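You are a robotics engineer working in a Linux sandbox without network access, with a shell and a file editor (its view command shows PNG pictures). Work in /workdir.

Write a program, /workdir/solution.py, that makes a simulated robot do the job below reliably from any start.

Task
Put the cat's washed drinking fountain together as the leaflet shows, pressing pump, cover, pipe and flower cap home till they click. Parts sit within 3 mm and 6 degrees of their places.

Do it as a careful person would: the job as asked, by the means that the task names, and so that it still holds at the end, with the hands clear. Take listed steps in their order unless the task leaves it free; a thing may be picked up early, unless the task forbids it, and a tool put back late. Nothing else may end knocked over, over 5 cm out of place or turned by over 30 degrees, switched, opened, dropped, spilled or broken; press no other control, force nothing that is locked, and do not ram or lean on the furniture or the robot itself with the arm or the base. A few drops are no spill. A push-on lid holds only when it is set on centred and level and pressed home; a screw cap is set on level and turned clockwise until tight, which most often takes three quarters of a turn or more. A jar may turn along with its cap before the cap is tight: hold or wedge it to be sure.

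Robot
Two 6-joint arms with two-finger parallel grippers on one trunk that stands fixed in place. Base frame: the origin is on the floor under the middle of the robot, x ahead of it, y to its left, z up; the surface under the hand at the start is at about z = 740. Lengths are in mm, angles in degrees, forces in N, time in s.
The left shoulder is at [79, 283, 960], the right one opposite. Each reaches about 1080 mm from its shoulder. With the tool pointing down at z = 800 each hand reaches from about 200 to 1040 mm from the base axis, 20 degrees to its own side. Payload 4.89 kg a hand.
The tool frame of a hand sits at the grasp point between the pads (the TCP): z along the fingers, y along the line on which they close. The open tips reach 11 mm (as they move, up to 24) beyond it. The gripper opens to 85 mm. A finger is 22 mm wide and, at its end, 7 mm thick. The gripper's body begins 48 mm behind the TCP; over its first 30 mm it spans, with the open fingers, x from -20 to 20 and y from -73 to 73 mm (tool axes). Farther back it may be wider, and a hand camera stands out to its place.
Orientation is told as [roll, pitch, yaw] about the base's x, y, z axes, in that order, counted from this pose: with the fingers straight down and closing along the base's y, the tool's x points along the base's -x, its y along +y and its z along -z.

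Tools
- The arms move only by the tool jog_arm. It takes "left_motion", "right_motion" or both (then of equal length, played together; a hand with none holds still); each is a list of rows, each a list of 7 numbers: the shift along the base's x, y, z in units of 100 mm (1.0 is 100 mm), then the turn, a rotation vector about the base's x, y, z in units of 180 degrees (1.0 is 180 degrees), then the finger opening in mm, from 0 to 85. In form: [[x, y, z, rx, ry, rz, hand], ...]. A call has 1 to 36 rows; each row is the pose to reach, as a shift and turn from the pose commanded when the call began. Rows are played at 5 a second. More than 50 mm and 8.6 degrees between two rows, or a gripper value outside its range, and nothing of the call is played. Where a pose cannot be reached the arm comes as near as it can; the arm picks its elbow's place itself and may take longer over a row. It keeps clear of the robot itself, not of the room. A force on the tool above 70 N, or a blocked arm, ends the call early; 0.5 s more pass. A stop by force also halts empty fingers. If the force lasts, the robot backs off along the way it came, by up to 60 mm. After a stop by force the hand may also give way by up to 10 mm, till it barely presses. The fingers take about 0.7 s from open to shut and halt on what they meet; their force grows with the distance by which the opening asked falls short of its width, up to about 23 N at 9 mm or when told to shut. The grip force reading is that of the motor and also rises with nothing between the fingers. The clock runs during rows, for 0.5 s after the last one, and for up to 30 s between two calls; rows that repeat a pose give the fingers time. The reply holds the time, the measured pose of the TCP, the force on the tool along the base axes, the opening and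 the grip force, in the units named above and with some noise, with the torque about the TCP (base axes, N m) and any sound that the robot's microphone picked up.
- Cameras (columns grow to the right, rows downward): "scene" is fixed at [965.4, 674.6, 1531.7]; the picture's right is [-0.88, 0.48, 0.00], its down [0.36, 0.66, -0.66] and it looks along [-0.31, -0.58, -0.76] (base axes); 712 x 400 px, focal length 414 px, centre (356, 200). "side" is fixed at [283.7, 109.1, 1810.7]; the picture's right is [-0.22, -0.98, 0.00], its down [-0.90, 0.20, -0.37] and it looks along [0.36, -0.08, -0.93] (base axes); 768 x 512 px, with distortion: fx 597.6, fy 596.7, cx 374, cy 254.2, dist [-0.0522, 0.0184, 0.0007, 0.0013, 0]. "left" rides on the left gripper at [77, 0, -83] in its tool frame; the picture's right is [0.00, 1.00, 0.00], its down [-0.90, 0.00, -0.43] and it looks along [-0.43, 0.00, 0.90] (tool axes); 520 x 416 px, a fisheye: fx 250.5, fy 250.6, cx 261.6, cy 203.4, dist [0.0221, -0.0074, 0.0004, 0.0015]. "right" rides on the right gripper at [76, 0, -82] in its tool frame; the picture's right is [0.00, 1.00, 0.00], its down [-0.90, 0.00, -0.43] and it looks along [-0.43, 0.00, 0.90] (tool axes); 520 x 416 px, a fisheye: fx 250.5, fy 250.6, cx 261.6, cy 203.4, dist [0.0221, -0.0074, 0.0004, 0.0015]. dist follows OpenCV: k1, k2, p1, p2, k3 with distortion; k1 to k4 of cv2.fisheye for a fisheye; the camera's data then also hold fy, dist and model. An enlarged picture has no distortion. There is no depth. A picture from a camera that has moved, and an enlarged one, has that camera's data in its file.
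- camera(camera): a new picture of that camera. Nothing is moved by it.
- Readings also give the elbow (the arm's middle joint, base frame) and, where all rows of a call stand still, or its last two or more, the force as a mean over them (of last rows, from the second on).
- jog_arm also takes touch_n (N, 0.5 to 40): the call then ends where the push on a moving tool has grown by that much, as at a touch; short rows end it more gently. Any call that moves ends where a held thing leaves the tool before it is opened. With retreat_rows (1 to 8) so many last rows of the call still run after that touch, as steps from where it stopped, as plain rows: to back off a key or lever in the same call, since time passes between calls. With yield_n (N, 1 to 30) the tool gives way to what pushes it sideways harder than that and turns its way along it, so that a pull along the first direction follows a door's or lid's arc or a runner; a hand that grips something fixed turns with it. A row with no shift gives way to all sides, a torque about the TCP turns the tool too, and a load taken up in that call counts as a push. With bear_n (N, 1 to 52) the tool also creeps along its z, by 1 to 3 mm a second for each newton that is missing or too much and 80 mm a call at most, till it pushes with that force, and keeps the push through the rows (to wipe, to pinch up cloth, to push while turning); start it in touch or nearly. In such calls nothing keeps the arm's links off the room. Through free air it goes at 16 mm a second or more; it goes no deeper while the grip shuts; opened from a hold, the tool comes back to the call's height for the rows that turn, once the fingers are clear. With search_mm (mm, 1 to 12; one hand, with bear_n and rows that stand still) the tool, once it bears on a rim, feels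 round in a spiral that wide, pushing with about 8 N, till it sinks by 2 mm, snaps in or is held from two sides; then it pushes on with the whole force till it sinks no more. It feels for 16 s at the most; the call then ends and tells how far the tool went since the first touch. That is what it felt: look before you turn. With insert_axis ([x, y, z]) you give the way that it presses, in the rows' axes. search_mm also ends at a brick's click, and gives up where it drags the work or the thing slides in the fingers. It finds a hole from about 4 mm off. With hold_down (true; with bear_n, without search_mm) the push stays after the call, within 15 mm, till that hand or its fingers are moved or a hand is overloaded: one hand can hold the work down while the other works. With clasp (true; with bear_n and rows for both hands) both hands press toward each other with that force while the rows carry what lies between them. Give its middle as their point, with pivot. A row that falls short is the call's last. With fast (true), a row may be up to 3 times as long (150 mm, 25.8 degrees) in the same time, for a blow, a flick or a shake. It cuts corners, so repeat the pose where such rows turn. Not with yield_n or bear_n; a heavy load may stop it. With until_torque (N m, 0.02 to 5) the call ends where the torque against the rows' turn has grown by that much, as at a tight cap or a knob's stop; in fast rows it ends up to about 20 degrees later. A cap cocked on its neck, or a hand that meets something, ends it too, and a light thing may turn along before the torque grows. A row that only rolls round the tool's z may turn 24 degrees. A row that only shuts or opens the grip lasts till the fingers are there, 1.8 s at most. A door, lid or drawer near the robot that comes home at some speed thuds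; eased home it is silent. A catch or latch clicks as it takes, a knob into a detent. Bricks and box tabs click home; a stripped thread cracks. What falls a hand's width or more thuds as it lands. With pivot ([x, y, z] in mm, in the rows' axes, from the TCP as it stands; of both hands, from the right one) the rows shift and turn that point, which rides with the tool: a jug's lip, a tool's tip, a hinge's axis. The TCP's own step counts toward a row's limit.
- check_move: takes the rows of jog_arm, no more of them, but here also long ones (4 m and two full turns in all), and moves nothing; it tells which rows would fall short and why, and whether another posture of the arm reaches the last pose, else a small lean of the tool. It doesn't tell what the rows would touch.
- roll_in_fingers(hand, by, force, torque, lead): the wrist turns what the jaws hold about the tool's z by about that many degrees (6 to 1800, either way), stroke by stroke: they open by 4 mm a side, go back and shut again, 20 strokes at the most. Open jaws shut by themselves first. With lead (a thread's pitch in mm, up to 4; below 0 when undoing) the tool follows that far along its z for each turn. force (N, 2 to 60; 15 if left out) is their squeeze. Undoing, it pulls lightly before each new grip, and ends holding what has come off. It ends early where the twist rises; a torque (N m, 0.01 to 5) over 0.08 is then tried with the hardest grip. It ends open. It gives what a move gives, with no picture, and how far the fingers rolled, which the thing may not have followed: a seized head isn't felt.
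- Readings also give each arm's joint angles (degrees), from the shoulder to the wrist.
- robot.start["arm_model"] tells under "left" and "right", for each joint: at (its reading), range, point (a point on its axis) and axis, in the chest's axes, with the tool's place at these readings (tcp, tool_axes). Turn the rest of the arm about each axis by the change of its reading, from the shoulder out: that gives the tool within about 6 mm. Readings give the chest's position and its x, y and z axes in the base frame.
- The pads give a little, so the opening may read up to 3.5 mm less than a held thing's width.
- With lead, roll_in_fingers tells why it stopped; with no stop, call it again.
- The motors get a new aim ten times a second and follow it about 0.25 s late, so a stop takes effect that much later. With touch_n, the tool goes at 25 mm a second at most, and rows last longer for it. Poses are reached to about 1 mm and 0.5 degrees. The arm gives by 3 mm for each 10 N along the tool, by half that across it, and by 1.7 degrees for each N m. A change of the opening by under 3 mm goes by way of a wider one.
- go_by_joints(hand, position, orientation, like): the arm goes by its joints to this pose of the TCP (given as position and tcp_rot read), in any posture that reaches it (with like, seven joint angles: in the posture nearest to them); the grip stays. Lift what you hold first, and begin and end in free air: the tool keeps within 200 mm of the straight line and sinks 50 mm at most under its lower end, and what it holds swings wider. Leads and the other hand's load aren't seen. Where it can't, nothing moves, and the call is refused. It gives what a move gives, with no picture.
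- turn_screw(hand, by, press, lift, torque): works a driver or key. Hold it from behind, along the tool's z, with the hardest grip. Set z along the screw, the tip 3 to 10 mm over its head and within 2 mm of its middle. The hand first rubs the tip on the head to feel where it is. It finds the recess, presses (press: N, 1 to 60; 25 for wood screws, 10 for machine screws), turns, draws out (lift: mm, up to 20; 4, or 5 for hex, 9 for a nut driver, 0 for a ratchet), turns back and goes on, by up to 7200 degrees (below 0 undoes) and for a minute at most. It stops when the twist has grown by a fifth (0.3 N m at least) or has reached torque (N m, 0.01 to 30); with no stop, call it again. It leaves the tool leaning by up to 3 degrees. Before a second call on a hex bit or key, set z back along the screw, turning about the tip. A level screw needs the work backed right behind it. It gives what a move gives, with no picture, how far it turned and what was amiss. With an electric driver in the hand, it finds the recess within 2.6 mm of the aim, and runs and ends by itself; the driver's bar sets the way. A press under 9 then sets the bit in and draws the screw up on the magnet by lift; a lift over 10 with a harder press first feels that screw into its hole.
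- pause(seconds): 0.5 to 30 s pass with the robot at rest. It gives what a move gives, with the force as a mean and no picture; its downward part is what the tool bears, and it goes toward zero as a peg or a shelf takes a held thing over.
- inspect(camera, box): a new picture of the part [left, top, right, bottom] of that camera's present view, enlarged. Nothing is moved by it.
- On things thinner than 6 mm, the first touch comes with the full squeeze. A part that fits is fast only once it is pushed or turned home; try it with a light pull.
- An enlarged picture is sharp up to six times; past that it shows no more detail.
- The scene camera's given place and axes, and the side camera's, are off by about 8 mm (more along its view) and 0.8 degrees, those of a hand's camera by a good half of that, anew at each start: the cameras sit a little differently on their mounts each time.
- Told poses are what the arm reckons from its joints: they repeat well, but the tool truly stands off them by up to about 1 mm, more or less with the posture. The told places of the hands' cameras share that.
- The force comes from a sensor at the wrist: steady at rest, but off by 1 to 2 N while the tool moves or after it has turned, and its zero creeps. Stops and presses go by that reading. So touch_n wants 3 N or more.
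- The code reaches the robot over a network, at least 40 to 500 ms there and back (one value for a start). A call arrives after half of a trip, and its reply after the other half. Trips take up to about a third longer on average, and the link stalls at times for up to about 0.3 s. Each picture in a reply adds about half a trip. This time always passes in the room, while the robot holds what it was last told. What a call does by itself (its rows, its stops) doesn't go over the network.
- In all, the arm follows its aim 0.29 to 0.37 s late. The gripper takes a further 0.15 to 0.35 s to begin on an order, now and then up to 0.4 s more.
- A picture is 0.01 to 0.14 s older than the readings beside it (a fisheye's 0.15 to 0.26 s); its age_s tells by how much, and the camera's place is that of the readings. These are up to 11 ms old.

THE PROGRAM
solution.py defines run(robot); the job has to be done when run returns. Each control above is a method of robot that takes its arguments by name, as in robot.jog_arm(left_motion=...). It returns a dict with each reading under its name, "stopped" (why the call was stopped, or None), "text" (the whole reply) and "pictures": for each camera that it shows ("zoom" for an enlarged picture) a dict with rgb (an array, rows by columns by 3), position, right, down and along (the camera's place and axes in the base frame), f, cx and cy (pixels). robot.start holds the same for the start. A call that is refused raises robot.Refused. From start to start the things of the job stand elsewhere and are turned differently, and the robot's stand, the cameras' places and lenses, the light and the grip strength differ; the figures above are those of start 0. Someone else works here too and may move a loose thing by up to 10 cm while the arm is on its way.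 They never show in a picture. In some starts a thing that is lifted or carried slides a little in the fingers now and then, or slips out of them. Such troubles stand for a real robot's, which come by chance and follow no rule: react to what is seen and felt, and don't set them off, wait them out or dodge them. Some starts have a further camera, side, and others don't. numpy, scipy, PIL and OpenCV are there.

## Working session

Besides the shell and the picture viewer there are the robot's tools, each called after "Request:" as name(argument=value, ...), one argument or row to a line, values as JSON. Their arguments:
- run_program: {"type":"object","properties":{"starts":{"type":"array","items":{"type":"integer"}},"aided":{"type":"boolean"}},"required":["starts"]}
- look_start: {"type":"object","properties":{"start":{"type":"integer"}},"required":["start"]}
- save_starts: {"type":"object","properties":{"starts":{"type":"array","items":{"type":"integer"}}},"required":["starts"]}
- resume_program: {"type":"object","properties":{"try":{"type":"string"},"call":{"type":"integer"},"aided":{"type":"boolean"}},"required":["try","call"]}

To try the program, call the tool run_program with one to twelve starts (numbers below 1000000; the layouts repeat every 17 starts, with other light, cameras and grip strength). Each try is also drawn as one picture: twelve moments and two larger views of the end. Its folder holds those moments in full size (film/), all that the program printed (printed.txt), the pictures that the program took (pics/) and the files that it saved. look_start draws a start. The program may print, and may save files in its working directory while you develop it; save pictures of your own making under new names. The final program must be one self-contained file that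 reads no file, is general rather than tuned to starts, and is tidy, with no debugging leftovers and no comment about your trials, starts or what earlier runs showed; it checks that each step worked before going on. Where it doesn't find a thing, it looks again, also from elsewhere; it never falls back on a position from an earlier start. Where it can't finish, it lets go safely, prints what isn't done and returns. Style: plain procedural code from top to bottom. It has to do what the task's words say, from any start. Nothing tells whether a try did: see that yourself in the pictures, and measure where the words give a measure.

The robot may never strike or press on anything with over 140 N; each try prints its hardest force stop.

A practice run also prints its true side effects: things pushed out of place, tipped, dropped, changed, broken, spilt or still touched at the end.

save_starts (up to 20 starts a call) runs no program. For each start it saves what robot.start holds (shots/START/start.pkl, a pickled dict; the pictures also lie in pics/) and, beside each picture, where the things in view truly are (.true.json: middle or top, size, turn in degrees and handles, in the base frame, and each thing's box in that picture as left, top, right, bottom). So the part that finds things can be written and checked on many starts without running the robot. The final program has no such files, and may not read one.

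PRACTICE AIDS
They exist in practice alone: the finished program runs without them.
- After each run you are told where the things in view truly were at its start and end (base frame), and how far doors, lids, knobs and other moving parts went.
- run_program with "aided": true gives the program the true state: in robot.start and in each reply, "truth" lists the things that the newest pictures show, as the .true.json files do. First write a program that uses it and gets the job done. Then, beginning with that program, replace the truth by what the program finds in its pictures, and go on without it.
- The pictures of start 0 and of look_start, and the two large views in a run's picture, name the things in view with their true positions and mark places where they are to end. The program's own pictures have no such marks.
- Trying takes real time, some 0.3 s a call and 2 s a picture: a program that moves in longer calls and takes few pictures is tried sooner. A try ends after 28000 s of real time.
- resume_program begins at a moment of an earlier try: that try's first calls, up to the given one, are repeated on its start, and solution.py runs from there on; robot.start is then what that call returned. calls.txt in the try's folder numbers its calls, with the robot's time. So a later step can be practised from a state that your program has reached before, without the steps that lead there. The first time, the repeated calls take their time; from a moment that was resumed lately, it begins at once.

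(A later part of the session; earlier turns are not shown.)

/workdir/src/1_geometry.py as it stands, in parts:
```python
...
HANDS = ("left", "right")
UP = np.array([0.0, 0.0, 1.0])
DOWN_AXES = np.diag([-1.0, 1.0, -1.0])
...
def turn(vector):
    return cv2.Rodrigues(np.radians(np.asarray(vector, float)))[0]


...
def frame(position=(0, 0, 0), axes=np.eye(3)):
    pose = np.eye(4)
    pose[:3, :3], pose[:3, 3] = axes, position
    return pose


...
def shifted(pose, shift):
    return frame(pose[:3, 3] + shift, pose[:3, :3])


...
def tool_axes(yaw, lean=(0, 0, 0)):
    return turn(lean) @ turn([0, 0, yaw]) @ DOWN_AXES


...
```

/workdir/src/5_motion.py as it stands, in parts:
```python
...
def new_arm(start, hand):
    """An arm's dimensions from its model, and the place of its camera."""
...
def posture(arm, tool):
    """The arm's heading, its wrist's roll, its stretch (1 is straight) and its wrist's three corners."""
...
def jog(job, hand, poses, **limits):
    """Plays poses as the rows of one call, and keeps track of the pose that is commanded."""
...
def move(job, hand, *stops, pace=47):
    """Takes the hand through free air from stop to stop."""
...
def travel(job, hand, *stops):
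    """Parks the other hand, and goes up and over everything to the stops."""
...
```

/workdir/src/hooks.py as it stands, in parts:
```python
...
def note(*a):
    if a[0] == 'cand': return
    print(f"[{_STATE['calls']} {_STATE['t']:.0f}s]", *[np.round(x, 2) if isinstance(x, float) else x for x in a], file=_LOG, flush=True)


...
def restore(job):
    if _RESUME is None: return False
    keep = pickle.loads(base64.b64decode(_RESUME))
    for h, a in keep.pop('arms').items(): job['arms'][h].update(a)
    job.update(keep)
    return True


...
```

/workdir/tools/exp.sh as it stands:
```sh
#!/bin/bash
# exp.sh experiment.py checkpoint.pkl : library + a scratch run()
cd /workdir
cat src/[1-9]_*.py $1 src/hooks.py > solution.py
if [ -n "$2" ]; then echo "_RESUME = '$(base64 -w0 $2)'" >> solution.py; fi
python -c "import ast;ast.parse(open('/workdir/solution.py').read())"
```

```bash
cd /workdir; cat src/7_work.py
```

```text
# ---------------------------------------------------------------- taking bearings

def nearest_hand(job, point):
    return min(HANDS, key=lambda hand: np.linalg.norm(job["arms"][hand]["base"] - point))


def calibrate(job, hand, bowl):
    """Learns how a hand's camera sits on its mount, from four sides of the bowl; gives the bowl's pose or None."""
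    arm, views = job["arms"][hand], []
    arm["correction"] = np.eye(4)
    for angles in ((-80, 0, 0), (0, 0, 20), (0, -10, -20), (80, 0, 0)):
        travel(job, hand, vantage(arm, middle_of("bowl", bowl), 280, *angles))
        view = look_at(job, hand, middle_of("bowl", bowl), 115)
        guesses = [shifted(bowl, rise * UP) for rise in (0, -8, -4, 4, 8)]
        score, view["bowl"] = best_fit(view, "bowl", guesses, 35, (10, 10, 10, 1, 1, 1))
        note('bowl view', round(score, 2))  #DBG
        if score < 0.2:
            return None
        bowl = frame(np.r_[view["bowl"][:2, 3], bowl[2, 3]])
        views.append(view)
    arm["correction"], bowl, quality = fit_mount(views, bowl)
    note('calibrated', hand, arm['correction'][:3, 3], turn_vector(arm['correction'][:3, :3]), bowl[:3, 3], quality)  #DBG
    return bowl if quality > 0.36 else None


def take_bearings(job):
    """Finds the bowl, calibrates both hand cameras on it and finds the board."""
    pictures = {name: job["robot"].camera(camera=name)["pictures"][name] if job["setbacks"] else picture
                for name, picture in job["robot"].start["pictures"].items()}
    views = [hand_view(job, name, picture) if name in HANDS else new_view(picture, told_camera(picture))
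             for name, picture in pictures.items()]
    for point in bowl_places(views):
        first = nearest_hand(job, point)
        bowl = calibrate(job, HANDS[first == "left"], frame(point))
        bowl = bowl if bowl is None else calibrate(job, first, bowl)
        if bowl is not None:
            travel(job, first, vantage(job["arms"][first], bowl[:3, 3] - [40, 0, 0], 430))
            score, job["board"] = fit_board([look_wide(job, first)], bowl)
            note('board', score, job['board'][:3, 3], heading(job['board'][:3, 0]))  #DBG
            job["built"] = [("bowl", frame(bowl[:3, 3], job["board"][:3, :3]))]
            return
    for hand in HANDS:
        park(job, hand)
    raise RuntimeError("the bowl wasn't found")


def look_over(job, point, yaw):
    """Four sharp views of the table round a point."""
    hand = nearest_hand(job, point)
    travel(job, hand, vantage(job["arms"][hand], point, 400, yaw))
    return [look_at(job, hand, point + job["board"][:3, :2] @ (x, y), 145) for x in (-80, 80) for y in (-90, 90)]


def survey(job):
    """Looks over the table for all parts that aren't built in, each time from other places."""
    along, across, yaw = ((0, -20, 0), (40, -50, 35), (-40, 20, -35))[job["surveys"] % 3]
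    points = [carry(job["board"], [x + along, across, 0]) for x in (-320, 0, 320)]
    points.sort(key=lambda point: nearest_hand(job, point) != job["hand"])
    views = [view for point in points for view in look_over(job, point, yaw)]
    if job["surveys"] == 0:
        x, y, _ = BOARD_SIZE / 2
        job["board"] = refine_board(views, job["board"])
        job["rim"] = carry(job["board"], trace([(x, y, 0), (-x, y, 0), (-x, -y, 0), (x, -y, 0), (x, y, 0)], 4)[:, :3])
        job["built"] = [("bowl", frame(built(job, "bowl")[:3, 3], job["board"][:3, :3]))]
    job["loose"] = find_parts(job["board"], views, ORDER[len(job["built"]) - 1:], job["built"] + job["pegs"])
    job["surveys"], job["astray"] = job["surveys"] + 1, False
    for view in views: snapshot(view, job['loose'], 'survey')  #DBG
    checkpoint(job, 'survey')  #DBG


def sight_fountain(job, hand, mate, in_hand=()):
    """Corrects the poses of the built parts, and closely that of one of them; gives how far the fountain was off."""
    large = "bowl" if built(job, "lid") is None else "lid"

    def others(kind):
        return all_but(job, built(job, kind)) + list(in_hand)

    for radius, within in ((105, 8), (220, 120)):
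        view = look_at(job, hand, middle_of(large, built(job, large)) + 20 * UP, radius)
        score, pose = best_fit(view, large, [built(job, large)], within, (3, 3, 1.5, 0.15, 0.15, 1),
                               others(large) if within < 10 else in_hand)
        snapshot(view, [(large, pose)], f'sight {large} {score:.2f}')  #DBG
        if score > 0.33:
            break
    else:
        raise RuntimeError("the fountain isn't where it was")
    shift = pose[:3, 3] - built(job, large)[:3, 3]
    note('sight', large, round(score, 2), shift, pose[:3, 3])  #DBG
    job["built"] = [(kind, shifted(place, shift)) for kind, place in job["built"]]
    if mate != large and np.linalg.norm(shift) < 6:
        guess, top = built(job, mate), SHAPES[mate]["height"] * UP
        view = look_at(job, hand, carry(guess, top), SHAPES[mate]["radius"] + 14)
        score, pose = best_fit(view, mate, [guess], 3, (1, 1, 0.15, 0.3, 0.3, 2), others(mate))
        off = (carry(pose, top) - carry(guess, top)) * [1, 1, 0]
        note('mate', mate, round(score, 2), carry(pose, SHAPES[mate]['height'] * UP) - carry(guess, SHAPES[mate]['height'] * UP), swing(UP, pose[:3, 2]))  #DBG
        snapshot(view, [(mate, pose)], f'mate {mate} {score:.2f}')  #DBG
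        if score > 0.25 and np.linalg.norm(off) < (1.5 if mate == "tray" else 4):
            pose = standing(guess[:3, 3] + off, pose)
            job["built"] = [(kind, pose if kind == mate else place) for kind, place in job["built"]]
    return np.linalg.norm(shift)


# ---------------------------------------------------------------- taking a part

def follow(tool, old, new):
    """Moves a tool pose along with a part, leaving the part's spin aside."""
    return shifted(turned_about(tool, old[:3, 3], swing(old[:3, 2], new[:3, 2])), new[:3, 3] - old[:3, 3])


def look_at_loose(job, hand, kind, pose):
    """A close fit of a loose part near where it was seen."""
    middle, others = middle_of(kind, pose), all_but(job)
    view = look_at(job, hand, middle, span_of(kind) + 18)
    resting = resting_poses(job["board"], kind, middle, tilt_of(pose) > 55)
    guesses = [pose] + [guess for guess in resting if guess[:3, 2] @ pose[:3, 2] > 0.5]
    score, pose = best_fit(view, kind, guesses, 13, RESTING, others)
    if tilt_of(pose) < np.degrees(3.5 / SHAPES[kind]["radius"]):
        level = turned_about(pose, middle_of(kind, pose), swing(pose[:3, 2], UP))
        fit = snap(view, kind, level, (3, 3, 1.5, 0.1, 0.1, 5), others)
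        score, pose = fit if fit[0] > score - 0.1 else (score, pose)
    note('loose', kind, round(score, 2), pose[:3, 3], round(tilt_of(pose), 1))  #DBG
    snapshot(view, [(kind, pose)], f'loose {kind} {score:.2f}')  #DBG
    if score < 0.36:
        raise RuntimeError(f"the {kind} isn't where it was")
    return pose


def holds(job, hand, kind):
    return -5 < job["reply"][hand + "_gripper_width"] - GRIPS[kind][0] < 3


def look_in_hand(job):
    """Finds the pose of the held part in the tool frame."""
    hand, kind, held = job["hand"], job["load"], job["held"]
    if not holds(job, hand, kind):
        raise RuntimeError(f"the {kind} has slipped")
    pads, fits = np.array([0, 0, tip_reach(GRIPS[kind][0]) - 4]), []
    for spread in (1, 2.5):
        view = look_at(job, hand, middle_of(kind, tool_of(job, hand) @ held), span_of(kind) + 9 * spread)
        view.update(camera=inverse(view["tool"]) @ view["camera"], tool=np.eye(4))
        guesses = [shifted(turned_about(held, pads, [0, pitch * spread, 0]), [0, 0, slide * spread])
                   for pitch in (0, -5, 5, -11, 11, -18, 18) for slide in (0, -2.5, 2.5, 5)]
        fits.append(best_fit(view, kind, guesses, 7 * spread, IN_FINGERS))
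        snapshot(view, [(kind, fits[-1][1])], f'held {kind} {fits[-1][0]:.2f}')  #DBG
        if fits[-1][0] > 0.45:
            break
    score, seen = max(fits, key=lambda fit: fit[0])
    note('held', kind, round(score, 2), seen[:3, 3], 'moved', seen[:3, 3] - held[:3, 3], swing(held[:3, 2], seen[:3, 2]))  #DBG
    if score < 0.3:
        raise RuntimeError(f"the {kind} doesn't show in the fingers")
    job["held"] = seen


def choose_grip(job, kind, poses, seats):
    """The easiest grip on one of some parts: for one of the seats or, failing that, for a clear spot."""
    goals = [(seats, 32)] * bool(seats) + [(spun(spot), 56) for spot in clear_spots(job, kind, all_but(job, *poses[:1]))]
    for places, most_pitch in goals:
        plans = [plan_grip(job, kind, pose, places, most_pitch) for pose in poses]
        if any(plans):
            return min(filter(None, plans), key=lambda plan: plan["cost"])
    job["astray"] = True
    raise RuntimeError(f"there is no way to grip the {kind}")


def take(job, kind, plan):
    """Goes to a part, grips it and lifts it. Till that has worked, the part counts as astray."""
    hand, grasp, pose = plan["hand"], plan["grasp"], plan["pose"]
    note('plan', kind, hand, round(plan['cost'], 1), 'lean', round(angle_between(-grasp[:3, 2], UP)), 'pitch', round(angle_between(-grasp[:3, 2], pose[:3, 2])), plan['opening'])  #DBG
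    job["loose"] = [part for part in job["loose"] if part[1] is not plan["seen"]]
    job["astray"], job["arms"][hand]["opening"] = True, 85.0
    travel(job, hand, hover_over(grasp))
    for near in (False, True):
        if near:
            job["arms"][hand]["opening"] = min(plan["opening"], 85)
            move(job, hand, shifted(grasp, -(SHAPES[kind]["height"] - GRIPS[kind][1] + 22) * grasp[:3, 2]))
        seen = look_at_loose(job, hand, kind, pose)
        grasp, pose = follow(grasp, pose, seen), seen
    way = grasp[:3, 2]
    distance = (grasp[:3, 3] - tool_of(job, hand)[:3, 3]) @ way - 8
    move(job, hand, shifted(grasp, -distance * way))
    if feel_along(job, hand, way, distance, 3, 7):
        raise RuntimeError(f"the fingers met something on their way to the {kind}")
    held = inverse(tool_of(job, hand)) @ pose
    set_fingers(job, hand, 0, 5)
    note('gripped', kind, job['reply'][hand + '_gripper_width'], job['reply'][hand + '_gripper_force'], 'miss', tool_of(job, hand)[:3, 3] - grasp[:3, 3])  #DBG
    if not holds(job, hand, kind):
        raise RuntimeError(f"the fingers missed the {kind}")
    job.update(load=kind, held=held, astray=False, misses=0)
    if kind == "pipe" and tilt_of(pose) < 5 and not job["pegs"]:
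        job["pegs"] = [("peg", frame(pose[:3, 3]))]
    move(job, hand, shifted(tool_of(job, hand), 20 * UP), pace=8)
    move(job, hand, raised(tool_of(job, hand)))
    look_in_hand(job)


def let_go(job):
    """Opens the fingers a little, lifts them clear and opens them wide."""
    hand = job["hand"]
    set_fingers(job, hand, job["reply"][hand + "_gripper_width"] + 9.5, 5)
    job["load"] = None
    move(job, hand, raised(tool_of(job, hand)))
    set_fingers(job, hand, 85)


def set_aside(job):
    """Puts the held part down on a clear spot: upright if the hand can, else as it hangs."""
    hand, kind, held = job["hand"], job["load"], job["held"]
    tool, spots = tool_of(job, hand), clear_spots(job, kind, all_but(job))
    if not spots:
        raise RuntimeError(f"there is no room for the {kind}")
    roll = posture(job["arms"][hand], tool)[1]
    for spot in spots:
        _, setting, seat = best_setting(job, hand, kind, inverse(held), spun(spot), roll,
                                        skin_of(all_but(job), spot[:3, 3]))
        if setting is not None:
            break
    else:
        setting = frame(spots[0][:3, 3], tool_axes(yaw_and_lean(tool)[0]))
        lowest = min(carry(setting @ held, SHAPES[kind]["skin"])[:, 2].min(), setting[2, 3] - 24)
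        setting, seat = shifted(setting, (spots[0][2, 3] - lowest) * UP), None
    note('aside', kind, setting[:3, 3], seat is not None)  #DBG
    travel(job, hand, shifted(setting, 25 * UP))
    for _ in range(2):
        if feel_along(job, hand, -UP, 30, 1.5, 6):
            break
    job["loose"] += [(kind, seat)] * (seat is not None)
    job["astray"] |= seat is None
    let_go(job)


# ---------------------------------------------------------------- putting a part in

# The part that it goes onto, and heights of its foot over the board: where the two meet, where it is
# let go and where it is home. Motor and cover are pushed till they click. A side force of little over
# 1 N on the top of the pipe pops the cover off, so the last parts are let go early and slide home.
SEATS = {"motor": ("bowl", 9.8, 0, 6), "impeller": ("motor", 32, 16.5, 14), "cover": ("motor", 32, 22, 28),
         "sleeve": ("cover", 44, 12, 10), "pipe": ("cover", 55, 48, 44), "tray": ("pipe", 128, 53.5, 52),
         "pod": ("tray", 60, 56.5, 55), "lid": ("pipe", 128, 67.5, 66), "collar": ("pipe", 128, 126.5, 92),
         "ring": ("pipe", 128, 126.5, 106), "cap": ("pipe", 128, 126.8, 121)}
LIGHT_TOUCH, FIRM_TOUCH = 0.55, 2.5
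IN_FINGERS = (4, 1, 4, 2, 8, 5)


def pockets(job):
    return [carry(built(job, "tray"), toward(angle) * POCKET_RADIUS) for angle in (90, 210, 330)]


def seats_for(job, kind):
    """The poses in which the next part of a kind may be let go."""
    base = shifted(built(job, "bowl"), max(SEATS[kind][2:]) * UP)
    places = [base]
    if kind == "pod":
        places = [frame(np.r_[pocket[:2], base[2, 3]]) for pocket in pockets(job)]
        places = [place for place in places if not overlaps([p for p in job["built"] if p[0] == "pod"], kind, place)]
    return [seat for place in places for seat in spun(place, SHAPES[kind]["period"] if kind in KEYED else 15)]


def setting_for(tool, held, kind, seat):
    """The tool pose nearest to the given one that has the held part on the seat."""
    axes = (tool @ held)[:3, :3]
    axes = turn(swing(axes[:, 2], seat[:3, 2])) @ axes
    if kind in KEYED:
        axes = axes @ turn([0, 0, wrap(heading(axes.T @ seat[:3, 0]), SHAPES[kind]["period"])])
    return frame(seat[:3, 3], axes) @ inverse(held)


def sighting_pose(job, setting):
    """A pose near the way down from which the camera sees past the held part to its mate."""
    hand, kind, held = job["hand"], job["load"], job["held"]
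    arm, mate = job["arms"][hand], SEATS[kind][0]
    top = max(carry(pose, SHAPES[name]["skin"])[:, 2].max() for name, pose in all_but(job))
    above = shifted(setting, (top + 14 + 12 * job["misses"] - (setting @ held)[2, 3]) * UP)
    options = [(-1, above)]
    for distance in np.array([0.5, 1, 1.3]) * (SHAPES[kind]["radius"] + 28):
        for tool in (shifted(above, distance * toward(angle)) for angle in range(0, 360, 30)):
            if crowding(job, hand, tool, (GRIPS[kind][0],), NO_POINTS, NO_POINTS) + strain(arm, tool) < np.inf \
                    and carry(inverse(job["board"]), tool[:3, 3])[1] + SHAPES[kind]["radius"] < 185:
                view = {"picture": arm["lens"], "camera": tool @ arm["mount"], "tool": tool, "opening": GRIPS[kind][0]}
                of_mate, of_bowl = (shown_edges(view, name, built(job, name), [(kind, tool @ held)], 3)[3]
                                    for name in (mate, "bowl"))
                options.append((min(of_mate, 0.95) + 0.5 * of_bowl - distance / 500, tool))
    return max(options, key=lambda option: option[0])[1]


def mouth_for(job, kind, seat):
    """The seat, centred on the mate's mouth as that was last seen, and at the board's height."""
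    mouths = pockets(job) if kind == "pod" else [built(job, SEATS[kind][0])[:3, 3]]
    mouth = min(mouths, key=lambda point: np.linalg.norm(point - seat[:3, 3]))
    return frame(np.r_[mouth[:2], built(job, "bowl")[2, 3]], seat[:3, :3])


def line_up(job, goal):
    """Brings the held part to a pose, and looks that it hasn't slid in the fingers meanwhile."""
    hand, kind = job["hand"], job["load"]
    start = shifted(setting_for(tool_of(job, hand), job["held"], kind, goal), 16 * UP)
    move(job, hand, shifted(start, max(tool_of(job, hand)[2, 3] - start[2, 3], 0) * UP), start)
    look_in_hand(job)
    for _ in range(4):
        before = job["held"]
        settle(job, hand, setting_for(tool_of(job, hand), before, kind, goal))
        look_in_hand(job)
        slide = (tool_of(job, hand) @ job["held"] - tool_of(job, hand) @ before)[:3, 3]
        if np.linalg.norm(slide * [1, 1, 0.5]) < 0.45 and angle_between(before[:3, 2], job["held"][:3, 2]) < 1.2:
            return
    raise RuntimeError(f"the {kind} doesn't stay still in the fingers")


def put_in(job):
    """Sets the held part in its place."""
    hand, kind = job["hand"], job["load"]
    mate, entry, release, home = SEATS[kind]
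    seats, roll = seats_for(job, kind), posture(job["arms"][hand], tool_of(job, hand))[1]
    _, setting, seat = best_setting(job, hand, kind, inverse(job["held"]), seats, roll,
                                    skin_of(all_but(job), seats[0][:3, 3]))
    if setting is None:
        return set_aside(job)
    travel(job, hand, sighting_pose(job, setting))
    if sight_fountain(job, hand, mate, [(kind, tool_of(job, hand) @ job["held"])]) >= 6:
        return None
    mouth, start = mouth_for(job, kind, seat), entry + 2 * STEP
    line_up(job, shifted(mouth, start * UP))
    note('above', kind, (tool_of(job, hand) @ job['held'])[:3, 3] - mouth[:3, 3] - entry * UP)  #DBG
    job["pushed"] = kind
    felt_to = release if entry - release < 11 else entry - 3 * STEP
    force, side_force = (2.5, LIGHT_TOUCH) if mate == "pipe" else (10 if release < home else 5, FIRM_TOUCH)
    height = start - ease_down(job, hand, start - felt_to, force, side_force)
    if height > max(felt_to, home + 1) + 0.1 and kind not in job["clicked"]:
        raise RuntimeError(f"the {kind} doesn't go in")
    if felt_to > release:
        feel_along(job, hand, -UP, height - release, 2.5, 7)
    note('down', kind, (tool_of(job, hand) @ job['held'])[:3, 3] - mouth[:3, 3] - home * UP)  #DBG
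    pose = standing(mouth[:3, 3] + home * UP, tool_of(job, hand) @ job["held"])
    job["astray"] = True
    let_go(job)
    check_placed(job, kind, pose, max(release - home, 0))
    job["astray"] = False
    checkpoint(job, kind)  #DBG


def check_placed(job, kind, home, drop):
    """Looks that a part is home, if need be from other sides; a part that isn't counts as loose again."""
    hand, fits = job["hand"], []
    guesses = [shifted(home, rise * UP) for rise in np.arange(0, drop + 7, 3)]
    for yaw in (None, 60, -60):
        if yaw:
            travel(job, hand, vantage(job["arms"][hand], middle_of(kind, home), 270, yaw))
        view = look_at(job, hand, middle_of(kind, home), span_of(kind) + 12 + drop / 2)
        fits.append(best_fit(view, kind, guesses, 5, (1, 1, 2, 2, 2, 5), job["built"]))
        score, pose = fits[-1]
        spin = wrap(heading(pose[:3, 0]) - heading(job["board"][:3, 0]), SHAPES[kind]["period"]) if kind in KEYED else 0
        note('placed', kind, round(score, 2), pose[:3, 3] - home[:3, 3], round(tilt_of(pose), 1), round(spin, 1))  #DBG
        snapshot(view, [(kind, pose)], f'placed {kind} {score:.2f}')  #DBG
        if score > 0.33 and np.linalg.norm(pose[:3, 3] - home[:3, 3]) < 2.7 and max(tilt_of(pose), abs(spin)) < 4.5:
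            job["built"].append((kind, home))
            return
    if kind in job["clicked"]:
        job["built"].append((kind, home))
        return
    score, pose = max(fits, key=lambda fit: fit[0])
    if score > 0.4:
        job["loose"].append((kind, pose))
        job["astray"] = False
    raise RuntimeError(f"the {kind} isn't in its place")


def press_home(job, kind):
    """Presses a built part with the fingertips till it clicks, and leaves it at once."""
    hand, tool, opening = plan_press(job, kind)
    arm, before = job["arms"][hand], built(job, kind)
    arm["opening"] = 85.0
    travel(job, hand, raised(tool))
    if sight_fountain(job, hand, kind) >= 6:
        return
    tool = shifted(tool, built(job, kind)[:3, 3] - before[:3, 3])
    set_fingers(job, hand, opening, 4)
    move(job, hand, raised(tool), shifted(tool, 12 * UP), pace=20)
    # A loaded arm gives way outward; the press slants inward by as much.
    way = -UP - 0.085 * toward(posture(arm, tool)[0])
    jog(job, hand, [shifted(tool, -distance * way) for distance in (9, 6, 3.5, 3.5)])
    job["pushed"] = kind
    ease_down(job, hand, 15 * STEP, 16, LIGHT_TOUCH if kind in ("pipe", "cap") else FIRM_TOUCH, way)
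    jog(job, hand, [shifted(arm["aim"], -(48 if opening == 0 else 15) * way)] * 2)
    move(job, hand, raised(tool_of(job, hand)))
    checkpoint(job, 'pressed_' + kind)  #DBG
    if kind not in job["clicked"]:
        raise RuntimeError(f"the {kind} didn't click")


# ---------------------------------------------------------------- the job

def unfastened(job):
    return [kind for kind, _ in job["built"] if kind in WEAKEST_FIRST and kind not in job["clicked"]]


def still_to_do(job):
    return [f"press the {kind} home" for kind in unfastened(job)] \
        + [f"put in the {kind}" for kind in ORDER[max(len(job["built"]) - 1, 0):]]


def back_off(job):
    """After a setback: lifts the hand clear, with the part if it still has it."""
    hand = job["hand"]
    job["misses"] += 1
    if job["load"] and holds(job, hand, job["load"]):
        move(job, hand, raised(tool_of(job, hand)), pace=10)
    else:
        job["astray"] |= bool(job["load"])
        let_go(job)
    job["stumbled"] = False


def next_step(job):
    """Does the one thing that is next."""
    slack, placed = unfastened(job), len(job["built"]) - 1
    if job["stumbled"]:
        back_off(job)
    elif not job["built"]:
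        take_bearings(job)
    elif job["load"]:
        (set_aside if slack or job["misses"] > 2 else put_in)(job)
    elif job["astray"]:
        survey(job)
    elif slack and (placed <= ORDER.index("tray") or slack[0] == "cap"):
        press_home(job, slack[0])
    elif slack:
        kind, pose = job["built"][-1]
        plan = choose_grip(job, kind, [pose], [])
        job["built"].pop()
        take(job, kind, plan)
    else:
        kind = ORDER[placed]
        poses = [pose for name, pose in job["loose"] if name == kind]
        if not poses:
            job["astray"] = True
            raise RuntimeError(f"the {kind} wasn't found")
        take(job, kind, choose_grip(job, kind, poses, seats_for(job, kind)))


def run(robot):
    job = {"robot": robot, "reply": robot.start, "arms": {hand: new_arm(robot.start, hand) for hand in HANDS},
           "built": [], "loose": [], "pegs": [], "clicked": set(), "pushed": None, "hand": HANDS[0], "load": None,
           "astray": True, "stumbled": False, "misses": 0, "surveys": 0, "setbacks": 0}
    restore(job)  #DBG
    for _ in range(150):
        if not still_to_do(job) or job["setbacks"] > 7 or ("cap" in job["clicked"] and unfastened(job)):
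            break
        try:
            next_step(job)
        except (RuntimeError, robot.Refused) as trouble:
            print("Setback:", trouble)
            note('SETBACK', trouble)  #DBG
            job.update(stumbled=True, setbacks=job["setbacks"] + 1)
            checkpoint(job, 'setback')  #DBG
    try:
        if job["stumbled"]:
            back_off(job)
        if job["load"]:
            set_aside(job)
        for hand in HANDS:
            park(job, hand)
    except (RuntimeError, robot.Refused) as trouble:
        print("The hands couldn't be taken clear:", trouble)
    print("Not done: " + ", ".join(still_to_do(job)) if still_to_do(job) else "The fountain is put together.")
```

```bash
cd /workdir; cat runs/030*/log.txt | head -40; cat runs/030*/printed.txt; cat exp/e6.py; grep -n "ease cap\|pop\|snap" runs/029_start1/log.txt runs/029_start5/log.txt | cut -c1-700
```

```text
time: 505.6
left_position: [647.2, -89.8, 956.8]
left_tcp_rot: [-0.1, -0.2, -29.9]
left_force: [0.7, 0.6, -0.3]
left_mean force: [0.58, 0.16, -0.44]
left_moment: [-0.08, 0.15, -0.03]
left_gripper_width: 0.0
left_gripper_force: 20.8
left_joint angles: [31.0, 41.4, 0.0, 60.4, 102.0, 89.9, 1.1]
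left_elbow: [296.8, 269.0, 1279.1]
right_position: [430.1, -483.4, 1129.9]
right_tcp_rot: [-0.1, -0.1, 0.0]
right_force: [0.4, -0.3, -0.6]
right_mean force: [0.43, -0.15, -0.57]
right_moment: [0.05, 0.08, -0.03]
right_gripper_width: 85.3
right_gripper_force: 0.0
right_joint angles: [-30.6, -19.5, 0.0, 107.9, 88.5, 90.0, -30.7]
right_elbow: [-58.0, -342.1, 1361.0]
left joints allow a turn about the tool's z of: [170.0, -170.0]
chest position: [0.2, -0.1, 960.0]
chest axes: [[1.0, 0.0, 0.0], [0.0, 1.0, 0.0], [0.0, 0.0, 1.0]]
[96 560s] step 1.2
[96 560s] Traceback (most recent call last):
  File "solution.py", line 1655, in run
    _run(_Spy(robot))
    ~~~~^^^^^^^^^^^^^
  File "solution.py", line 1583, in run
    note('step', step); note(out.T)
                        ~~~~^^^^^^^
  File "solution.py", line 1594, in note
    if a[0] == 'cand': return
       ^^^^^^^^^^^^^^
ValueError: The truth value of an array with more than one element is ambiguous. Use a.any() or a.all()

pause 0.5 mean [ 0.97  0.03 -1.07] sd [0.23 0.15 0.29] diff [0.25 0.17 0.25]
pause 1 mean [ 0.95 -0.09 -0.91] sd [0.16 0.17 0.13] diff [0.16 0.12 0.11]
pause 2 mean [ 0.88 -0.11 -0.48] sd [0.16 0.25 0.16] diff [0.18 0.23 0.1 ]
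pause 4 mean [ 0.65 -0.12 -0.46] sd [0.13 0.14 0.17] diff [0.1  0.15 0.18]
pause 10 mean [ 0.66  0.1  -0.34] sd [0.23 0.23 0.17] diff [0.13 0.17 0.19]
rows 3 mean [ 0.5   0.12 -0.55] sd [0.18 0.13 0.15]
rows 6 mean [ 0.83  0.17 -0.54] sd [0.09 0.21 0.21]
rows 12 mean [ 0.8   0.12 -0.59] sd [0.19 0.24 0.16]
 ^^^^^^^^^^^^^^
ValueError: The truth value of an array with more than one element is ambiguous. Use a.any() or a.all()

sim 559.8 cpu 0 calls 96

def run(robot):
    job = {"robot": robot, "reply": robot.start, "arms": {hand: new_arm(robot.start, hand) for hand in HANDS}}
    restore(job); hand = 'left'; a = job['arms'][hand]; rng = np.random.default_rng(0)
    spot = np.array([694.0, 123, 752.6 + 24.3])
    az = posture(a, frame(spot, DOWN_AXES))[0]; R = turn([0, 0, az])
    travel(job, hand, frame(spot + 60 * UP, tool_axes(az)))
    for name, tops in (('one50', [49]), ('one20', [20]), ('one8', [8]), ('steps', [8, 6, 4.5, 3, 1.5])):
        out = []
        for n in range(8):
            goal = frame(spot + rng.uniform(-1, 1, 3) * [3, 3, 0.3] - 4.0 * UP, tool_axes(az + (90 if n >= 4 else 0)))
            move(job, hand, shifted(goal, 55 * UP), shifted(goal, tops[0] * UP))
            zero = np.array(jog(job, hand, [a['aim']] * 4)['left_force'])
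            r = jog(job, hand, [shifted(goal, z * UP) for z in tops[1:]] + [goal] * 5)
            out.append('%.1f/%.1f/%.0f' % tuple((r['left_force'] - zero) @ R))
            jog(job, hand, [shifted(goal, 49 * UP)] * 2)
        print(name, *out)
runs/029_start1/log.txt:39:[62 130s]    jog {} F [-0.3, -0.8, 4.0] w 39.1 z 789.3 {'heard': 'snap'}
runs/029_start1/log.txt:40:[62 130s] ease motor 1:-0.0/-0.4/0.3@94.7 2:-0.3/-0.5/0.5@93.7 3:-0.9/-0.5/0.1@92.8 4:-0.7/-0.1/0.4@91.4 5:-0.4/-0.4/1.1@90.5 6:-0.2/-0.5/2.9@90.3 7:-0.7/-0.4/4.9@89.3 snap
runs/029_start1/log.txt:126:[152 282s]    jog {} F [-1.4, 2.0, 3.6] w 40.1 z 806.8 {'heard': 'snap'}
runs/029_start1/log.txt:127:[152 282s] ease cover 1:0.2/0.2/-0.7@12.3 2:-0.1/0.1/0.0@11.6 3:-0.7/0.4/-0.2@9.9 4:-0.8/0.4/0.2@8.9 5:-1.0/0.2/0.3@7.9 6:-0.7/-0.1/2.5@7.7 7:-1.5/0.2/4.9@6.8 snap
runs/029_start1/log.txt:190:[276 488s]    jog {} F [-0.6, 0.1, 4.0] w 0.0 z 904.9 {'heard': 'snap'}
runs/029_start1/log.txt:191:[276 488s] ease pipe 1:-0.1/0.2/0.3@7.1 2:0.4/0.3/0.0@6.0 3:0.3/-0.5/2.7@5.7 2:0.3/-0.7/0.7@5.9 1:0.1/-0.0/-0.3@7.0 2:0.4/-0.1/-0.1@6.1 3:0.1/-0.0/1.9@5.8 4:-0.6/0.1/3.3@4.9 snap
runs/029_start1/log.txt:440:[669 1166s] ease cap 1:0.5/-0.5/-0.1@9.0 0:0.0/-0.2/-0.6@10.1 1:-0.0/-0.3/-0.1@9.3 2:-0.2/-0.3/-0.4@8.0 3:0.1/-0.2/-0.9@6.5 
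runs/029_start1/log.txt:447:[690 1204s]    jog {} F [-1.2, 1.3, 7.7] w 0.0 z 912.1 {'heard': 'snap'}
runs/029_start1/log.txt:448:[690 1204s] ease cap 1:0.3/-0.3/0.0@16.9 2:0.2/0.4/-0.1@15.2 3:0.1/-0.0/-0.2@14.5 4:0.3/0.0/0.5@13.3 5:-0.2/0.2/4.5@13.1 6:0.0/0.1/6.2@13.0 7:0.5/0.1/8.5@12.9 8:0.3/-0.1/10.4@12.8 9:-0.3/0.4/11.2@12.1 snap
runs/029_start5/log.txt:37:[60 106s]    jog {} F [-0.2, 0.5, 4.7] w 39.6 z 788.8 {'heard': 'snap'}
runs/029_start5/log.txt:38:[60 106s] ease motor 1:0.1/0.4/0.2@94.1 2:-0.1/0.2/0.0@93.2 3:0.1/0.3/0.0@91.9 4:0.1/0.1/-0.2@90.7 5:0.3/0.2/1.2@89.9 6:0.6/0.2/2.6@89.7 7:-0.5/0.4/5.1@88.8 snap
runs/029_start5/log.txt:72:[118 192s]    jog {} F [-0.8, 1.8, 2.3] w 39.6 z 808.6 {'heard': 'snap'}
runs/029_start5/log.txt:73:[118 192s] ease cover 1:-0.1/-0.1/-0.5@13.6 2:0.1/-0.0/-0.3@12.0 3:0.1/-0.2/-0.5@10.7 4:-0.3/-0.3/-0.8@9.9 5:0.2/-0.3/1.1@9.5 6:-1.4/0.4/2.0@8.6 snap
runs/029_start5/log.txt:114:[223 349s]    jog {} F [-0.4, 0.4, 2.6] w 0.0 z 903.5 {'heard': 'snap'}
runs/029_start5/log.txt:115:[223 349s] ease pipe 1:0.2/-0.0/-0.1@7.0 2:0.8/-0.5/0.3@6.1 1:1.0/-0.2/-0.2@7.1 0:0.3/-0.3/-0.4@8.1 1:0.0/-0.4/-0.2@7.2 2:0.1/-0.2/-0.3@6.0 3:-0.5/-0.2/-0.5@4.9 2:-0.8/-0.7/-0.7@5.9 1:-0.2/-0.6/-0.6@7.1 0:-0.6/-0.5/0.2@7.9 -1:-0.7/0.1/-0.3@8.9 -2:-0.5/-0.3/-0.2@11.2 -3:-0.6/-0.5/-0.1@12.1 -4:-0.2/-0.1/-0.2@13.0 -3:0.5/-0.1/0.6@12.0 -2:0.2/-0.0/0.2@11.1 -1:-0.3/-0.6/0.2@9.1 -2:-0.3/-0.7/0.3@10.1 -3:-0.6/-0.1/-0.7@12.1 -4:0.2/-0.2/0.0@13.0 -3:-0.6/-0.1/-0.4@11.8 -4:-0.6/-0.3/-0.3@13.2 -5:0.1/-0.1/0.0@14.1 -4:0.1/-0.4/-0.4@13.0 -3:0.2/-0.0/0.3@12.1 -2:-0.1/-0.2/-0.1@10.9 -1:-0.2/-0.4/0.3@9.9 0:-0.3/-0.4/0.7@8.1 1:-0.3/0.1/0.3@7.4 2:-0.3/-0.4/0.2@6.1 3:-0.4/-0.1/-0.2@
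runs/029_start5/log.txt:261:[484 768s] ease cap 1:0.6/-0.5/0.3@8.8 0:0.1/-0.1/-0.3@9.9 1:0.2/0.1/0.4@9.0 2:0.7/-0.0/0.2@6.8 1:0.2/-0.7/0.1@8.2 0:-0.2/0.1/-0.3@9.8 1:0.4/0.1/-0.1@8.7 2:0.4/0.2/0.5@7.6 3:0.4/-0.2/-0.1@5.8 
runs/029_start5/log.txt:268:[528 828s] ease cap 1:-0.6/0.2/-1.2@14.9 0:-0.7/0.1/-0.7@16.1 -1:-0.5/0.3/-0.8@18.0 0:-0.5/0.6/-0.1@16.8 -1:0.2/0.2/-0.9@18.0 0:0.1/0.4/-0.8@17.0 1:-0.8/0.7/-1.0@15.3 0:-0.3/1.1/-1.0@16.4 -1:-0.1/0.8/-0.8@17.4 -2:-0.5/1.0/-0.7@19.2 -3:-0.1/0.7/-0.2@20.1 -4:-0.5/1.1/-0.5@21.3 -5:-0.4/0.9/-0.7@22.3 -6:-0.4/-0.1/-1.1@24.0 -5:-0.3/0.1/-0.6@22.8 -4:-1.0/0.7/-0.6@21.2 -5:-0.5/1.1/-0.7@22.3 -6:-0.6/1.1/-0.7@23.4 -7:-0.4/-0.1/-1.1@25.3 -6:-0.4/0.6/-1.0@24.3 -7:-0.0/0.9/-0.8@25.3 -8:-0.4/1.1/-0.4@26.3 -9:-0.5/1.0/-0.4@27.1 -10:-0.5/1.2/-0.6@28.4 -11:-0.4/-0.2/-1.1@30.0 -10:0.3/0.5/-0.5@28.9 -9:0.2/-0.0/-0.6@27.3 -8:-0.1/0.1/-0.3@26.4 -7:-0.2/0.0/-0.8@25.4 -6:-0.9/-0.3/-0.1
runs/029_start5/log.txt:290:[571 887s]    jog {} F [0.3, -0.7, 10.7] w 0.0 z 910.9 {'heard': 'snap'}
runs/029_start5/log.txt:291:[571 887s] ease cap 1:-0.0/-0.6/0.2@15.9 0:0.1/0.4/-0.2@16.8 1:0.1/0.1/-0.2@15.9 2:-0.5/-0.3/-0.5@14.0 1:-0.2/0.4/-0.4@15.3 2:0.6/-0.2/0.2@13.9 1:-0.2/-0.2/0.0@15.1 2:-0.5/0.2/0.3@14.0 3:-0.5/0.1/-0.3@13.0 4:-0.2/-0.2/0.9@12.4 5:-0.4/-0.2/3.1@12.3 6:-0.6/-0.2/4.9@12.2 5:0.2/-0.6/3.0@12.1 4:-0.0/-0.1/0.2@12.2 5:0.0/-0.5/2.2@12.1 6:0.0/0.6/4.4@12.0 5:0.0/0.2/2.7@12.0 6:-0.3/0.4/4.5@12.0 7:-0.4/0.6/6.2@11.9 6:-0.5/0.6/6.4@11.9 5:-0.2/-0.2/2.9@12.0 6:-0.7/0.3/4.5@12.0 5:0.1/-0.1/2.3@12.1 6:-0.1/0.1/4.1@12.0 7:-0.3/-0.0/6.3@11.9 8:-0.8/0.2/10.0@11.6 7:0.9/-0.7/7.0@11.9 6:0.1/0.1/4.1@12.0 7:-0.5/-0.0/6.1@11.9 8:0.2/0.4/9.7@11.7 9:0.1/-0.4/10.6@10.9 snap
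runs/029_start5/log.txt:292:[572 889s]    jog {} F [0.6, -0.5, -0.7] w 0.0 z 954.5 {'heard': 'pop'}
```

```bash
cd /workdir; sed -i "s/if a\[0\] == 'cand': return/if isinstance(a[0], str) and a[0] == 'cand': return/" src/hooks.py
cat > exp/e7.py <<'EOF'

def run(robot):
    job = {"robot": robot, "reply": robot.start, "arms": {hand: new_arm(robot.start, hand) for hand in HANDS}, 'clicked': set(), 'pushed': None}
    restore(job); hand = 'left'; held, seat = job['x']
    a = job['arms'][hand]; az = posture(a, a['aim'])[0]; R = turn([0, 0, az])
    top = shifted(a['aim'], 40 * UP)
    move(job, hand, top)
    r = robot.pause(seconds=1); note(str(list(r.keys()))); note(r['text'][:400])
    for sec, n in ((0.5, 10), (2, 10)):
        F = np.array([r.get('left_mean force', r['left_force']) for r in (robot.pause(seconds=sec) for _ in range(n))])
        note('pause', sec, 'mean', F.mean(0), 'sd', F.std(0, ddof=1), 'diff', np.diff(F, axis=0).std(0) / 1.41)
    for rows in (2, 3, 6, 12):
        F = np.array([jog(job, hand, [a['aim']] * rows)['left_mean force'] for _ in range(10)])
        note('rows', rows, 'mean', F.mean(0), 'sd', F.std(0, ddof=1), 'diff', np.diff(F, axis=0).std(0) / 1.41)
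    for step in (1.2, 1.2, 2.0, 2.0, 0.7, 0.4, 3.0):
        move(job, hand, shifted(top, 30 * UP)); move(job, hand, top); out = []
        a['aim'] = top
        for i in list(range(1, 9)) + list(range(7, 0, -1)):
            goal = shifted(top, -i * step * UP)
            jog(job, hand, [goal] * 2)
            r = jog(job, hand, [goal] * 6)
            e = (np.array(r['left_position']) - goal[:3, 3]) @ R
            out.append(np.r_[e, np.array(r['left_mean force']) @ R])
        out = np.array(out)
        note('step', step); note('\n', out.T)
EOF
tools/exp.sh exp/e7.py runs/021_start15/ck_23_above.pkl
```

```text
(no output)
```

Request:
resume_program(
  try="021_start15",
  call=167,
  aided=true,
)

```text
start 15: the program ran to its end; ended at 795 s after 288 calls; force stops 0; side effects: none; picture: runs/031_start15/film.png
truly, at the start (base frame, mm): pump impeller middle [542.0, 85.0, 765.0], turned -172.0 degrees; foam sleeve middle [395.0, -76.0, 767.0], turned 27.0 degrees; filter tray middle [805.0, 39.0, 761.0], turned -143.0 degrees; carbon filter pod middle [845.0, 324.0, 747.0], turned -100.0 degrees; carbon filter pod middle [471.0, 52.0, 754.0], turned 131.0 degrees; carbon filter pod middle [250.0, -231.0, 759.0], turned 53.0 degrees; fountain lid middle [506.0, -237.0, 765.0], turned -135.0 degrees; leaf collar middle [781.0, 242.0, 759.0], turned 150.0 degrees; petal ring middle [400.0, -371.0, 759.0], turned 178.0 degrees; pump motor middle [694.0, 123.0, 765.0], turned -135.0 degrees; pump cover middle [501.0, -18.0, 765.0], turned -138.0 degrees; riser pipe middle [362.0, -154.0, 794.0], turned -135.0 degrees; flower cap middle [592.0, 66.0, 760.0], turned 26.0 degrees; fountain bowl middle [648.0, -90.0, 788.0], turned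 -135.0 degrees; fountain parts board middle [612.0, -53.0, 754.0], turned -135.0 degrees; cat fountain leaflet middle [885.0, -184.0, 873.0], turned -135.0 degrees
truly, at the end (base frame, mm): foam sleeve middle [648.0, -91.0, 777.0], turned 38.0 degrees; filter tray middle [805.0, 39.0, 761.0], turned -143.0 degrees; carbon filter pod middle [845.0, 324.0, 747.0], turned -100.0 degrees; carbon filter pod middle [471.0, 52.0, 754.0], turned 131.0 degrees; carbon filter pod middle [250.0, -231.0, 759.0], turned 53.0 degrees; fountain lid middle [506.0, -237.0, 765.0], turned -135.0 degrees; leaf collar middle [781.0, 242.0, 759.0], turned 150.0 degrees; petal ring middle [400.0, -371.0, 759.0], turned 178.0 degrees; pump cover middle [648.0, -90.0, 794.0], turned -79.0 degrees; riser pipe middle [648.0, -90.0, 838.0], turned -120.0 degrees; flower cap middle [648.0, -90.0, 881.0], turned 11.0 degrees; fountain bowl middle [648.0, -90.0, 788.0], turned -135.0 degrees; fountain parts board middle [612.0, -53.0, 754.0], turned -135.0 degrees; cat fountain leaflet middle [885.0, -184.0, 873.0], turned -135.0 degrees
sim 795.0 cpu 1 calls 286
```

```bash
cd /workdir; cat runs/031*/log.txt
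```

```text
[2 310s] ['stopped', 'text', 'time', 'left_position', 'left_tcp_rot', 'left_force', 'left_mean force', 'left_moment', 'left_gripper_width', 'left_gripper_force', 'left_joint angles', 'left_elbow', 'right_position', 'right_tcp_rot', 'right_force', 'right_mean force', 'right_moment', 'right_gripper_width', 'right_gripper_force', 'right_joint angles', 'right_elbow', 'chest position', 'chest axes', 'truth', 'pictures']
[2 310s] time: 309.5
left_position: [647.2, -89.9, 957.0]
left_tcp_rot: [-0.1, -0.2, -29.9]
left_force: [1.2, 0.0, -1.2]
left_mean force: [0.85, 0.02, -1.1]
left_moment: [0.03, 0.2, -0.05]
left_gripper_width: 0.0
left_gripper_force: 20.5
left_joint angles: [31.0, 41.4, 0.0, 60.3, 102.0, 89.9, 1.1]
left_elbow: [296.8, 269.0, 1279.1]
right_position: [430.1, -483.4, 1129.9]
right_tcp_rot: [-0.1, -0.1, 0.0]
ri
[12 322s] pause 0.5 mean [ 0.93  0.06 -1.07] sd [0.08 0.07 0.04] diff [0.05 0.04 0.02]
[22 348s] pause 2 mean [ 0.83 -0.08 -0.77] sd [0.07 0.12 0.15] diff [0.04 0.05 0.05]
[32 361s] rows 2 mean [ 0.9   0.01 -0.46] sd [0.05 0.09 0.08] diff [0.03 0.05 0.05]
[42 376s] rows 3 mean [ 0.72 -0.01 -0.49] sd [0.07 0.09 0.12] diff [0.04 0.04 0.06]
[52 396s] rows 6 mean [ 0.72 -0.08 -0.54] sd [0.09 0.12 0.14] diff [0.04 0.05 0.05]
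[62 428s] rows 12 mean [ 0.63  0.1  -0.28] sd [0.19 0.05 0.07] diff [0.06 0.04 0.04]
[94 481s] step 1.2
[94 481s] 
 [[-0.26  0.02  0.02 -0.19 -0.07  0.17  0.31  0.31  0.27  0.19  0.22  0.27  0.14  0.29  0.36]
 [-0.15 -0.22 -0.22 -0.46 -0.27  0.1   0.07  0.07 -0.07 -0.12  0.02 -0.07 -0.03 -0.29 -0.02]
 [ 0.5  -0.1   0.2   0.5   0.5   0.1   0.1   0.5   0.2  -0.1  -0.1   0.1   0.   -0.5   0.1 ]
 [ 0.5   0.66  0.73  0.45  0.5   0.45  0.71  0.77  0.67  0.68  0.5   0.62  0.71  0.72  0.77]
 [ 0.35  0.5   0.55  0.38  0.43  0.47  0.25  0.35  0.5   0.55  0.55  0.57  0.51  0.41  0.52]
 [-0.12 -0.11 -0.18 -0.04 -0.06 -0.32 -0.1  -0.14 -0.64 -0.66 -0.61 -0.83 -0.65 -0.73 -0.91]]
[126 533s] step 1.2
[126 533s] 
 [[ 0.1   0.33 -0.03  0.21  0.17 -0.02  0.12  0.03  0.69  0.6   0.82  0.43  0.7   0.48  0.57]
 [-0.17 -0.15 -0.14 -0.34 -0.48 -0.36 -0.39 -0.45  0.41  0.36  0.38  0.26  0.19  0.17  0.22]
 [ 0.3   0.5   0.7   0.3   0.2   0.5   0.7   0.3  -0.1  -0.3  -0.3   0.5   0.   -0.1  -0.2 ]
 [ 0.88  0.51  0.67  0.63  0.59  0.53  0.32  0.53  0.36  0.41  0.64  0.77  0.45  0.51  0.43]
 [ 0.22  0.35  0.59  0.83  0.57  0.52  0.44  0.51  0.35  0.34  0.31  0.59  0.59  0.51  0.41]
 [-0.37 -0.07 -0.08 -0.07 -0.11 -0.12 -0.32 -0.38 -0.6  -0.69 -0.74 -0.85 -0.74 -0.77 -0.89]]
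[158 586s] step 2.0
[158 586s] 
 [[-0.17 -0.12 -0.38 -0.17 -0.26 -0.31 -0.19 -0.26 -0.29 -0.21 -0.21 -0.38 -0.17 -0.1  -0.29]
 [ 0.48  0.39  0.24  0.48  0.43  0.51  0.12  0.43  0.29  0.34  0.34  0.24  0.48  0.17  0.29]
 [ 0.   -0.4  -0.3   0.2   0.   -0.1  -0.1  -0.1  -0.1   0.    0.   -0.3  -0.1   0.   -0.1 ]
 [ 0.34  0.53  0.5   0.5   0.58  0.17  0.35  0.37  0.41  0.5   0.54  0.48  0.63  0.79  0.44]
 [ 0.54  0.34  0.53  0.5   0.61  0.35  0.34  0.59  0.48  0.65  0.5   0.6   0.45  0.52  0.44]
 [-0.38 -0.3  -0.4  -0.43 -0.48 -0.58 -0.72 -0.23 -0.59 -0.88 -0.83 -0.85 -1.13 -1.05 -0.93]]
[190 638s] step 2.0
[190 638s] 
 [[ 0.05  0.   -0.21  0.05 -0.14  0.14 -0.26 -0.12 -0.26 -0.09 -0.26 -0.03 -0.29 -0.07 -0.1 ]
 [-0.09  0.   -0.24 -0.09  0.03 -0.03 -0.15 -0.19 -0.15 -0.05 -0.15 -0.14 -0.29 -0.27 -0.41]
 [ 0.1   0.    0.1   0.2   0.    0.1   0.    0.1   0.2   0.3   0.    0.2   0.3   0.2   0.  ]
 [ 0.4   0.33  0.57  0.74  0.65  0.57  0.8   0.87  0.74  0.46  0.42  0.35  0.66  0.62  0.58]
 [ 0.53  0.35  0.35  0.57  0.53  0.4   0.57  0.36  0.41  0.36  0.44  0.37  0.61  0.4   0.39]
 [-0.32 -0.26 -0.31 -0.18 -0.06 -0.53 -0.48 -0.36 -0.58 -1.08 -0.93 -0.89 -0.84 -0.56 -0.8 ]]
[222 690s] step 0.7
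[222 690s] 
 [[ 0.02  0.07  0.33  0.34  0.34  0.15  0.21  0.15  0.21  0.07  0.07  0.22  0.17  0.17  0.17]
 [-0.22 -0.31 -0.15 -0.38 -0.38 -0.26 -0.34 -0.26 -0.34 -0.31 -0.31 -0.57 -0.48 -0.48 -0.48]
 [-0.2   0.5   0.2  -0.1   0.6   0.5  -0.2  -0.4  -0.1   0.4  -0.3  -0.1   0.2  -0.5  -0.4 ]
 [ 0.25  0.27  0.63  0.45  0.48  0.32  0.45  0.37  0.41  0.37  0.44  0.52  0.58  0.66  0.76]
 [ 0.32  0.22  0.51  0.56  0.44  0.56  0.51  0.53  0.66  0.47  0.52  0.52  0.73  0.75  0.81]
 [-0.34 -0.39 -0.41 -0.38 -0.35 -0.44 -0.69 -0.69 -0.38 -0.57 -0.56 -0.56 -0.96 -1.1  -1.08]]
[254 743s] step 0.4
[254 743s] 
 [[ 0.24  0.24  0.24  0.12  0.12  0.07  0.07  0.07  0.07  0.07  0.21  0.21  0.26  0.19  0.19]
 [-0.21 -0.21 -0.21 -0.39 -0.39 -0.31 -0.31 -0.31 -0.31 -0.31 -0.34 -0.34 -0.43 -0.12 -0.12]
 [-0.2   0.2   0.6  -0.1   0.3  -0.2   0.2   0.6   0.2  -0.2   0.3  -0.1  -0.5  -0.1  -0.5 ]
 [ 0.25  0.31  0.35  0.22  0.1   0.03  0.16  0.16  0.29  0.33  0.24  0.46  0.51  0.3   0.29]
 [ 1.11  1.18  0.87  0.91  0.92  0.87  0.77  0.82  0.9   0.85  0.82  0.78  0.89  1.14  0.97]
 [-0.15 -0.24 -0.26 -0.53 -0.57 -0.47 -0.53 -0.72 -0.86 -0.66 -0.64 -0.71 -0.65 -0.71 -0.73]]
[286 795s] step 3.0
[286 795s] 
 [[-0.22 -0.17 -0.09 -0.14 -0.34 -0.12 -0.21 -0.15 -0.29 -0.29  0.15  0.1   0.27  0.41 -0.03]
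 [-0.02 -0.1  -0.05  0.03 -0.21 -0.19 -0.24 -0.33 -0.29 -0.29 -0.26 -0.17 -0.07 -0.1  -0.14]
 [ 0.    0.   -0.1   0.   -0.3  -0.3  -0.1  -0.1   0.    0.1   0.    0.    0.2   0.1   0.3 ]
 [ 0.4   0.59  0.41  0.32  0.41  0.34  0.75  0.67  0.7   0.96  0.57  0.56  0.83  0.56  0.47]
 [ 1.23  1.11  0.9   1.15  1.08  1.2   1.15  1.06  1.04  1.22  0.98  1.05  1.1   0.98  0.91]
 [ 0.01 -0.17 -0.09 -0.09  0.   -0.05 -0.2  -0.27 -0.65 -0.49 -1.16 -0.88 -0.82 -0.81 -1.04]]
```

```bash
cd /workdir
cat > exp/e8.py <<'EOF'

def run(robot):
    job = {"robot": robot, "reply": robot.start, "arms": {hand: new_arm(robot.start, hand) for hand in HANDS}, 'clicked': set(), 'pushed': None}
    hand = 'left'; a = job['arms'][hand]
    spot = np.array([650.0, 0, 960]); az = posture(a, frame(spot, DOWN_AXES))[0]
    travel(job, hand, frame(spot, tool_axes(az)))
    top = a['aim']; data = []
    for step, n, cycles, rows in ((1.2, 5, 5, 2), (6, 1, 20, 2), (2, 3, 5, 2)):
        for c in range(cycles):
            for i in list(range(1, n + 1)) + list(range(n - 1, -1, -1)):
                goal = shifted(top, -i * step * UP)
                r = jog(job, hand, [goal] * rows)
                data.append((step, i, goal, {k: v for k, v in r.items() if k not in ('pictures', 'truth')}))
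    pickle.dump((az, data), open('data.pkl', 'wb'))
EOF
tools/exp.sh exp/e8.py
```

```text
(no output)
```

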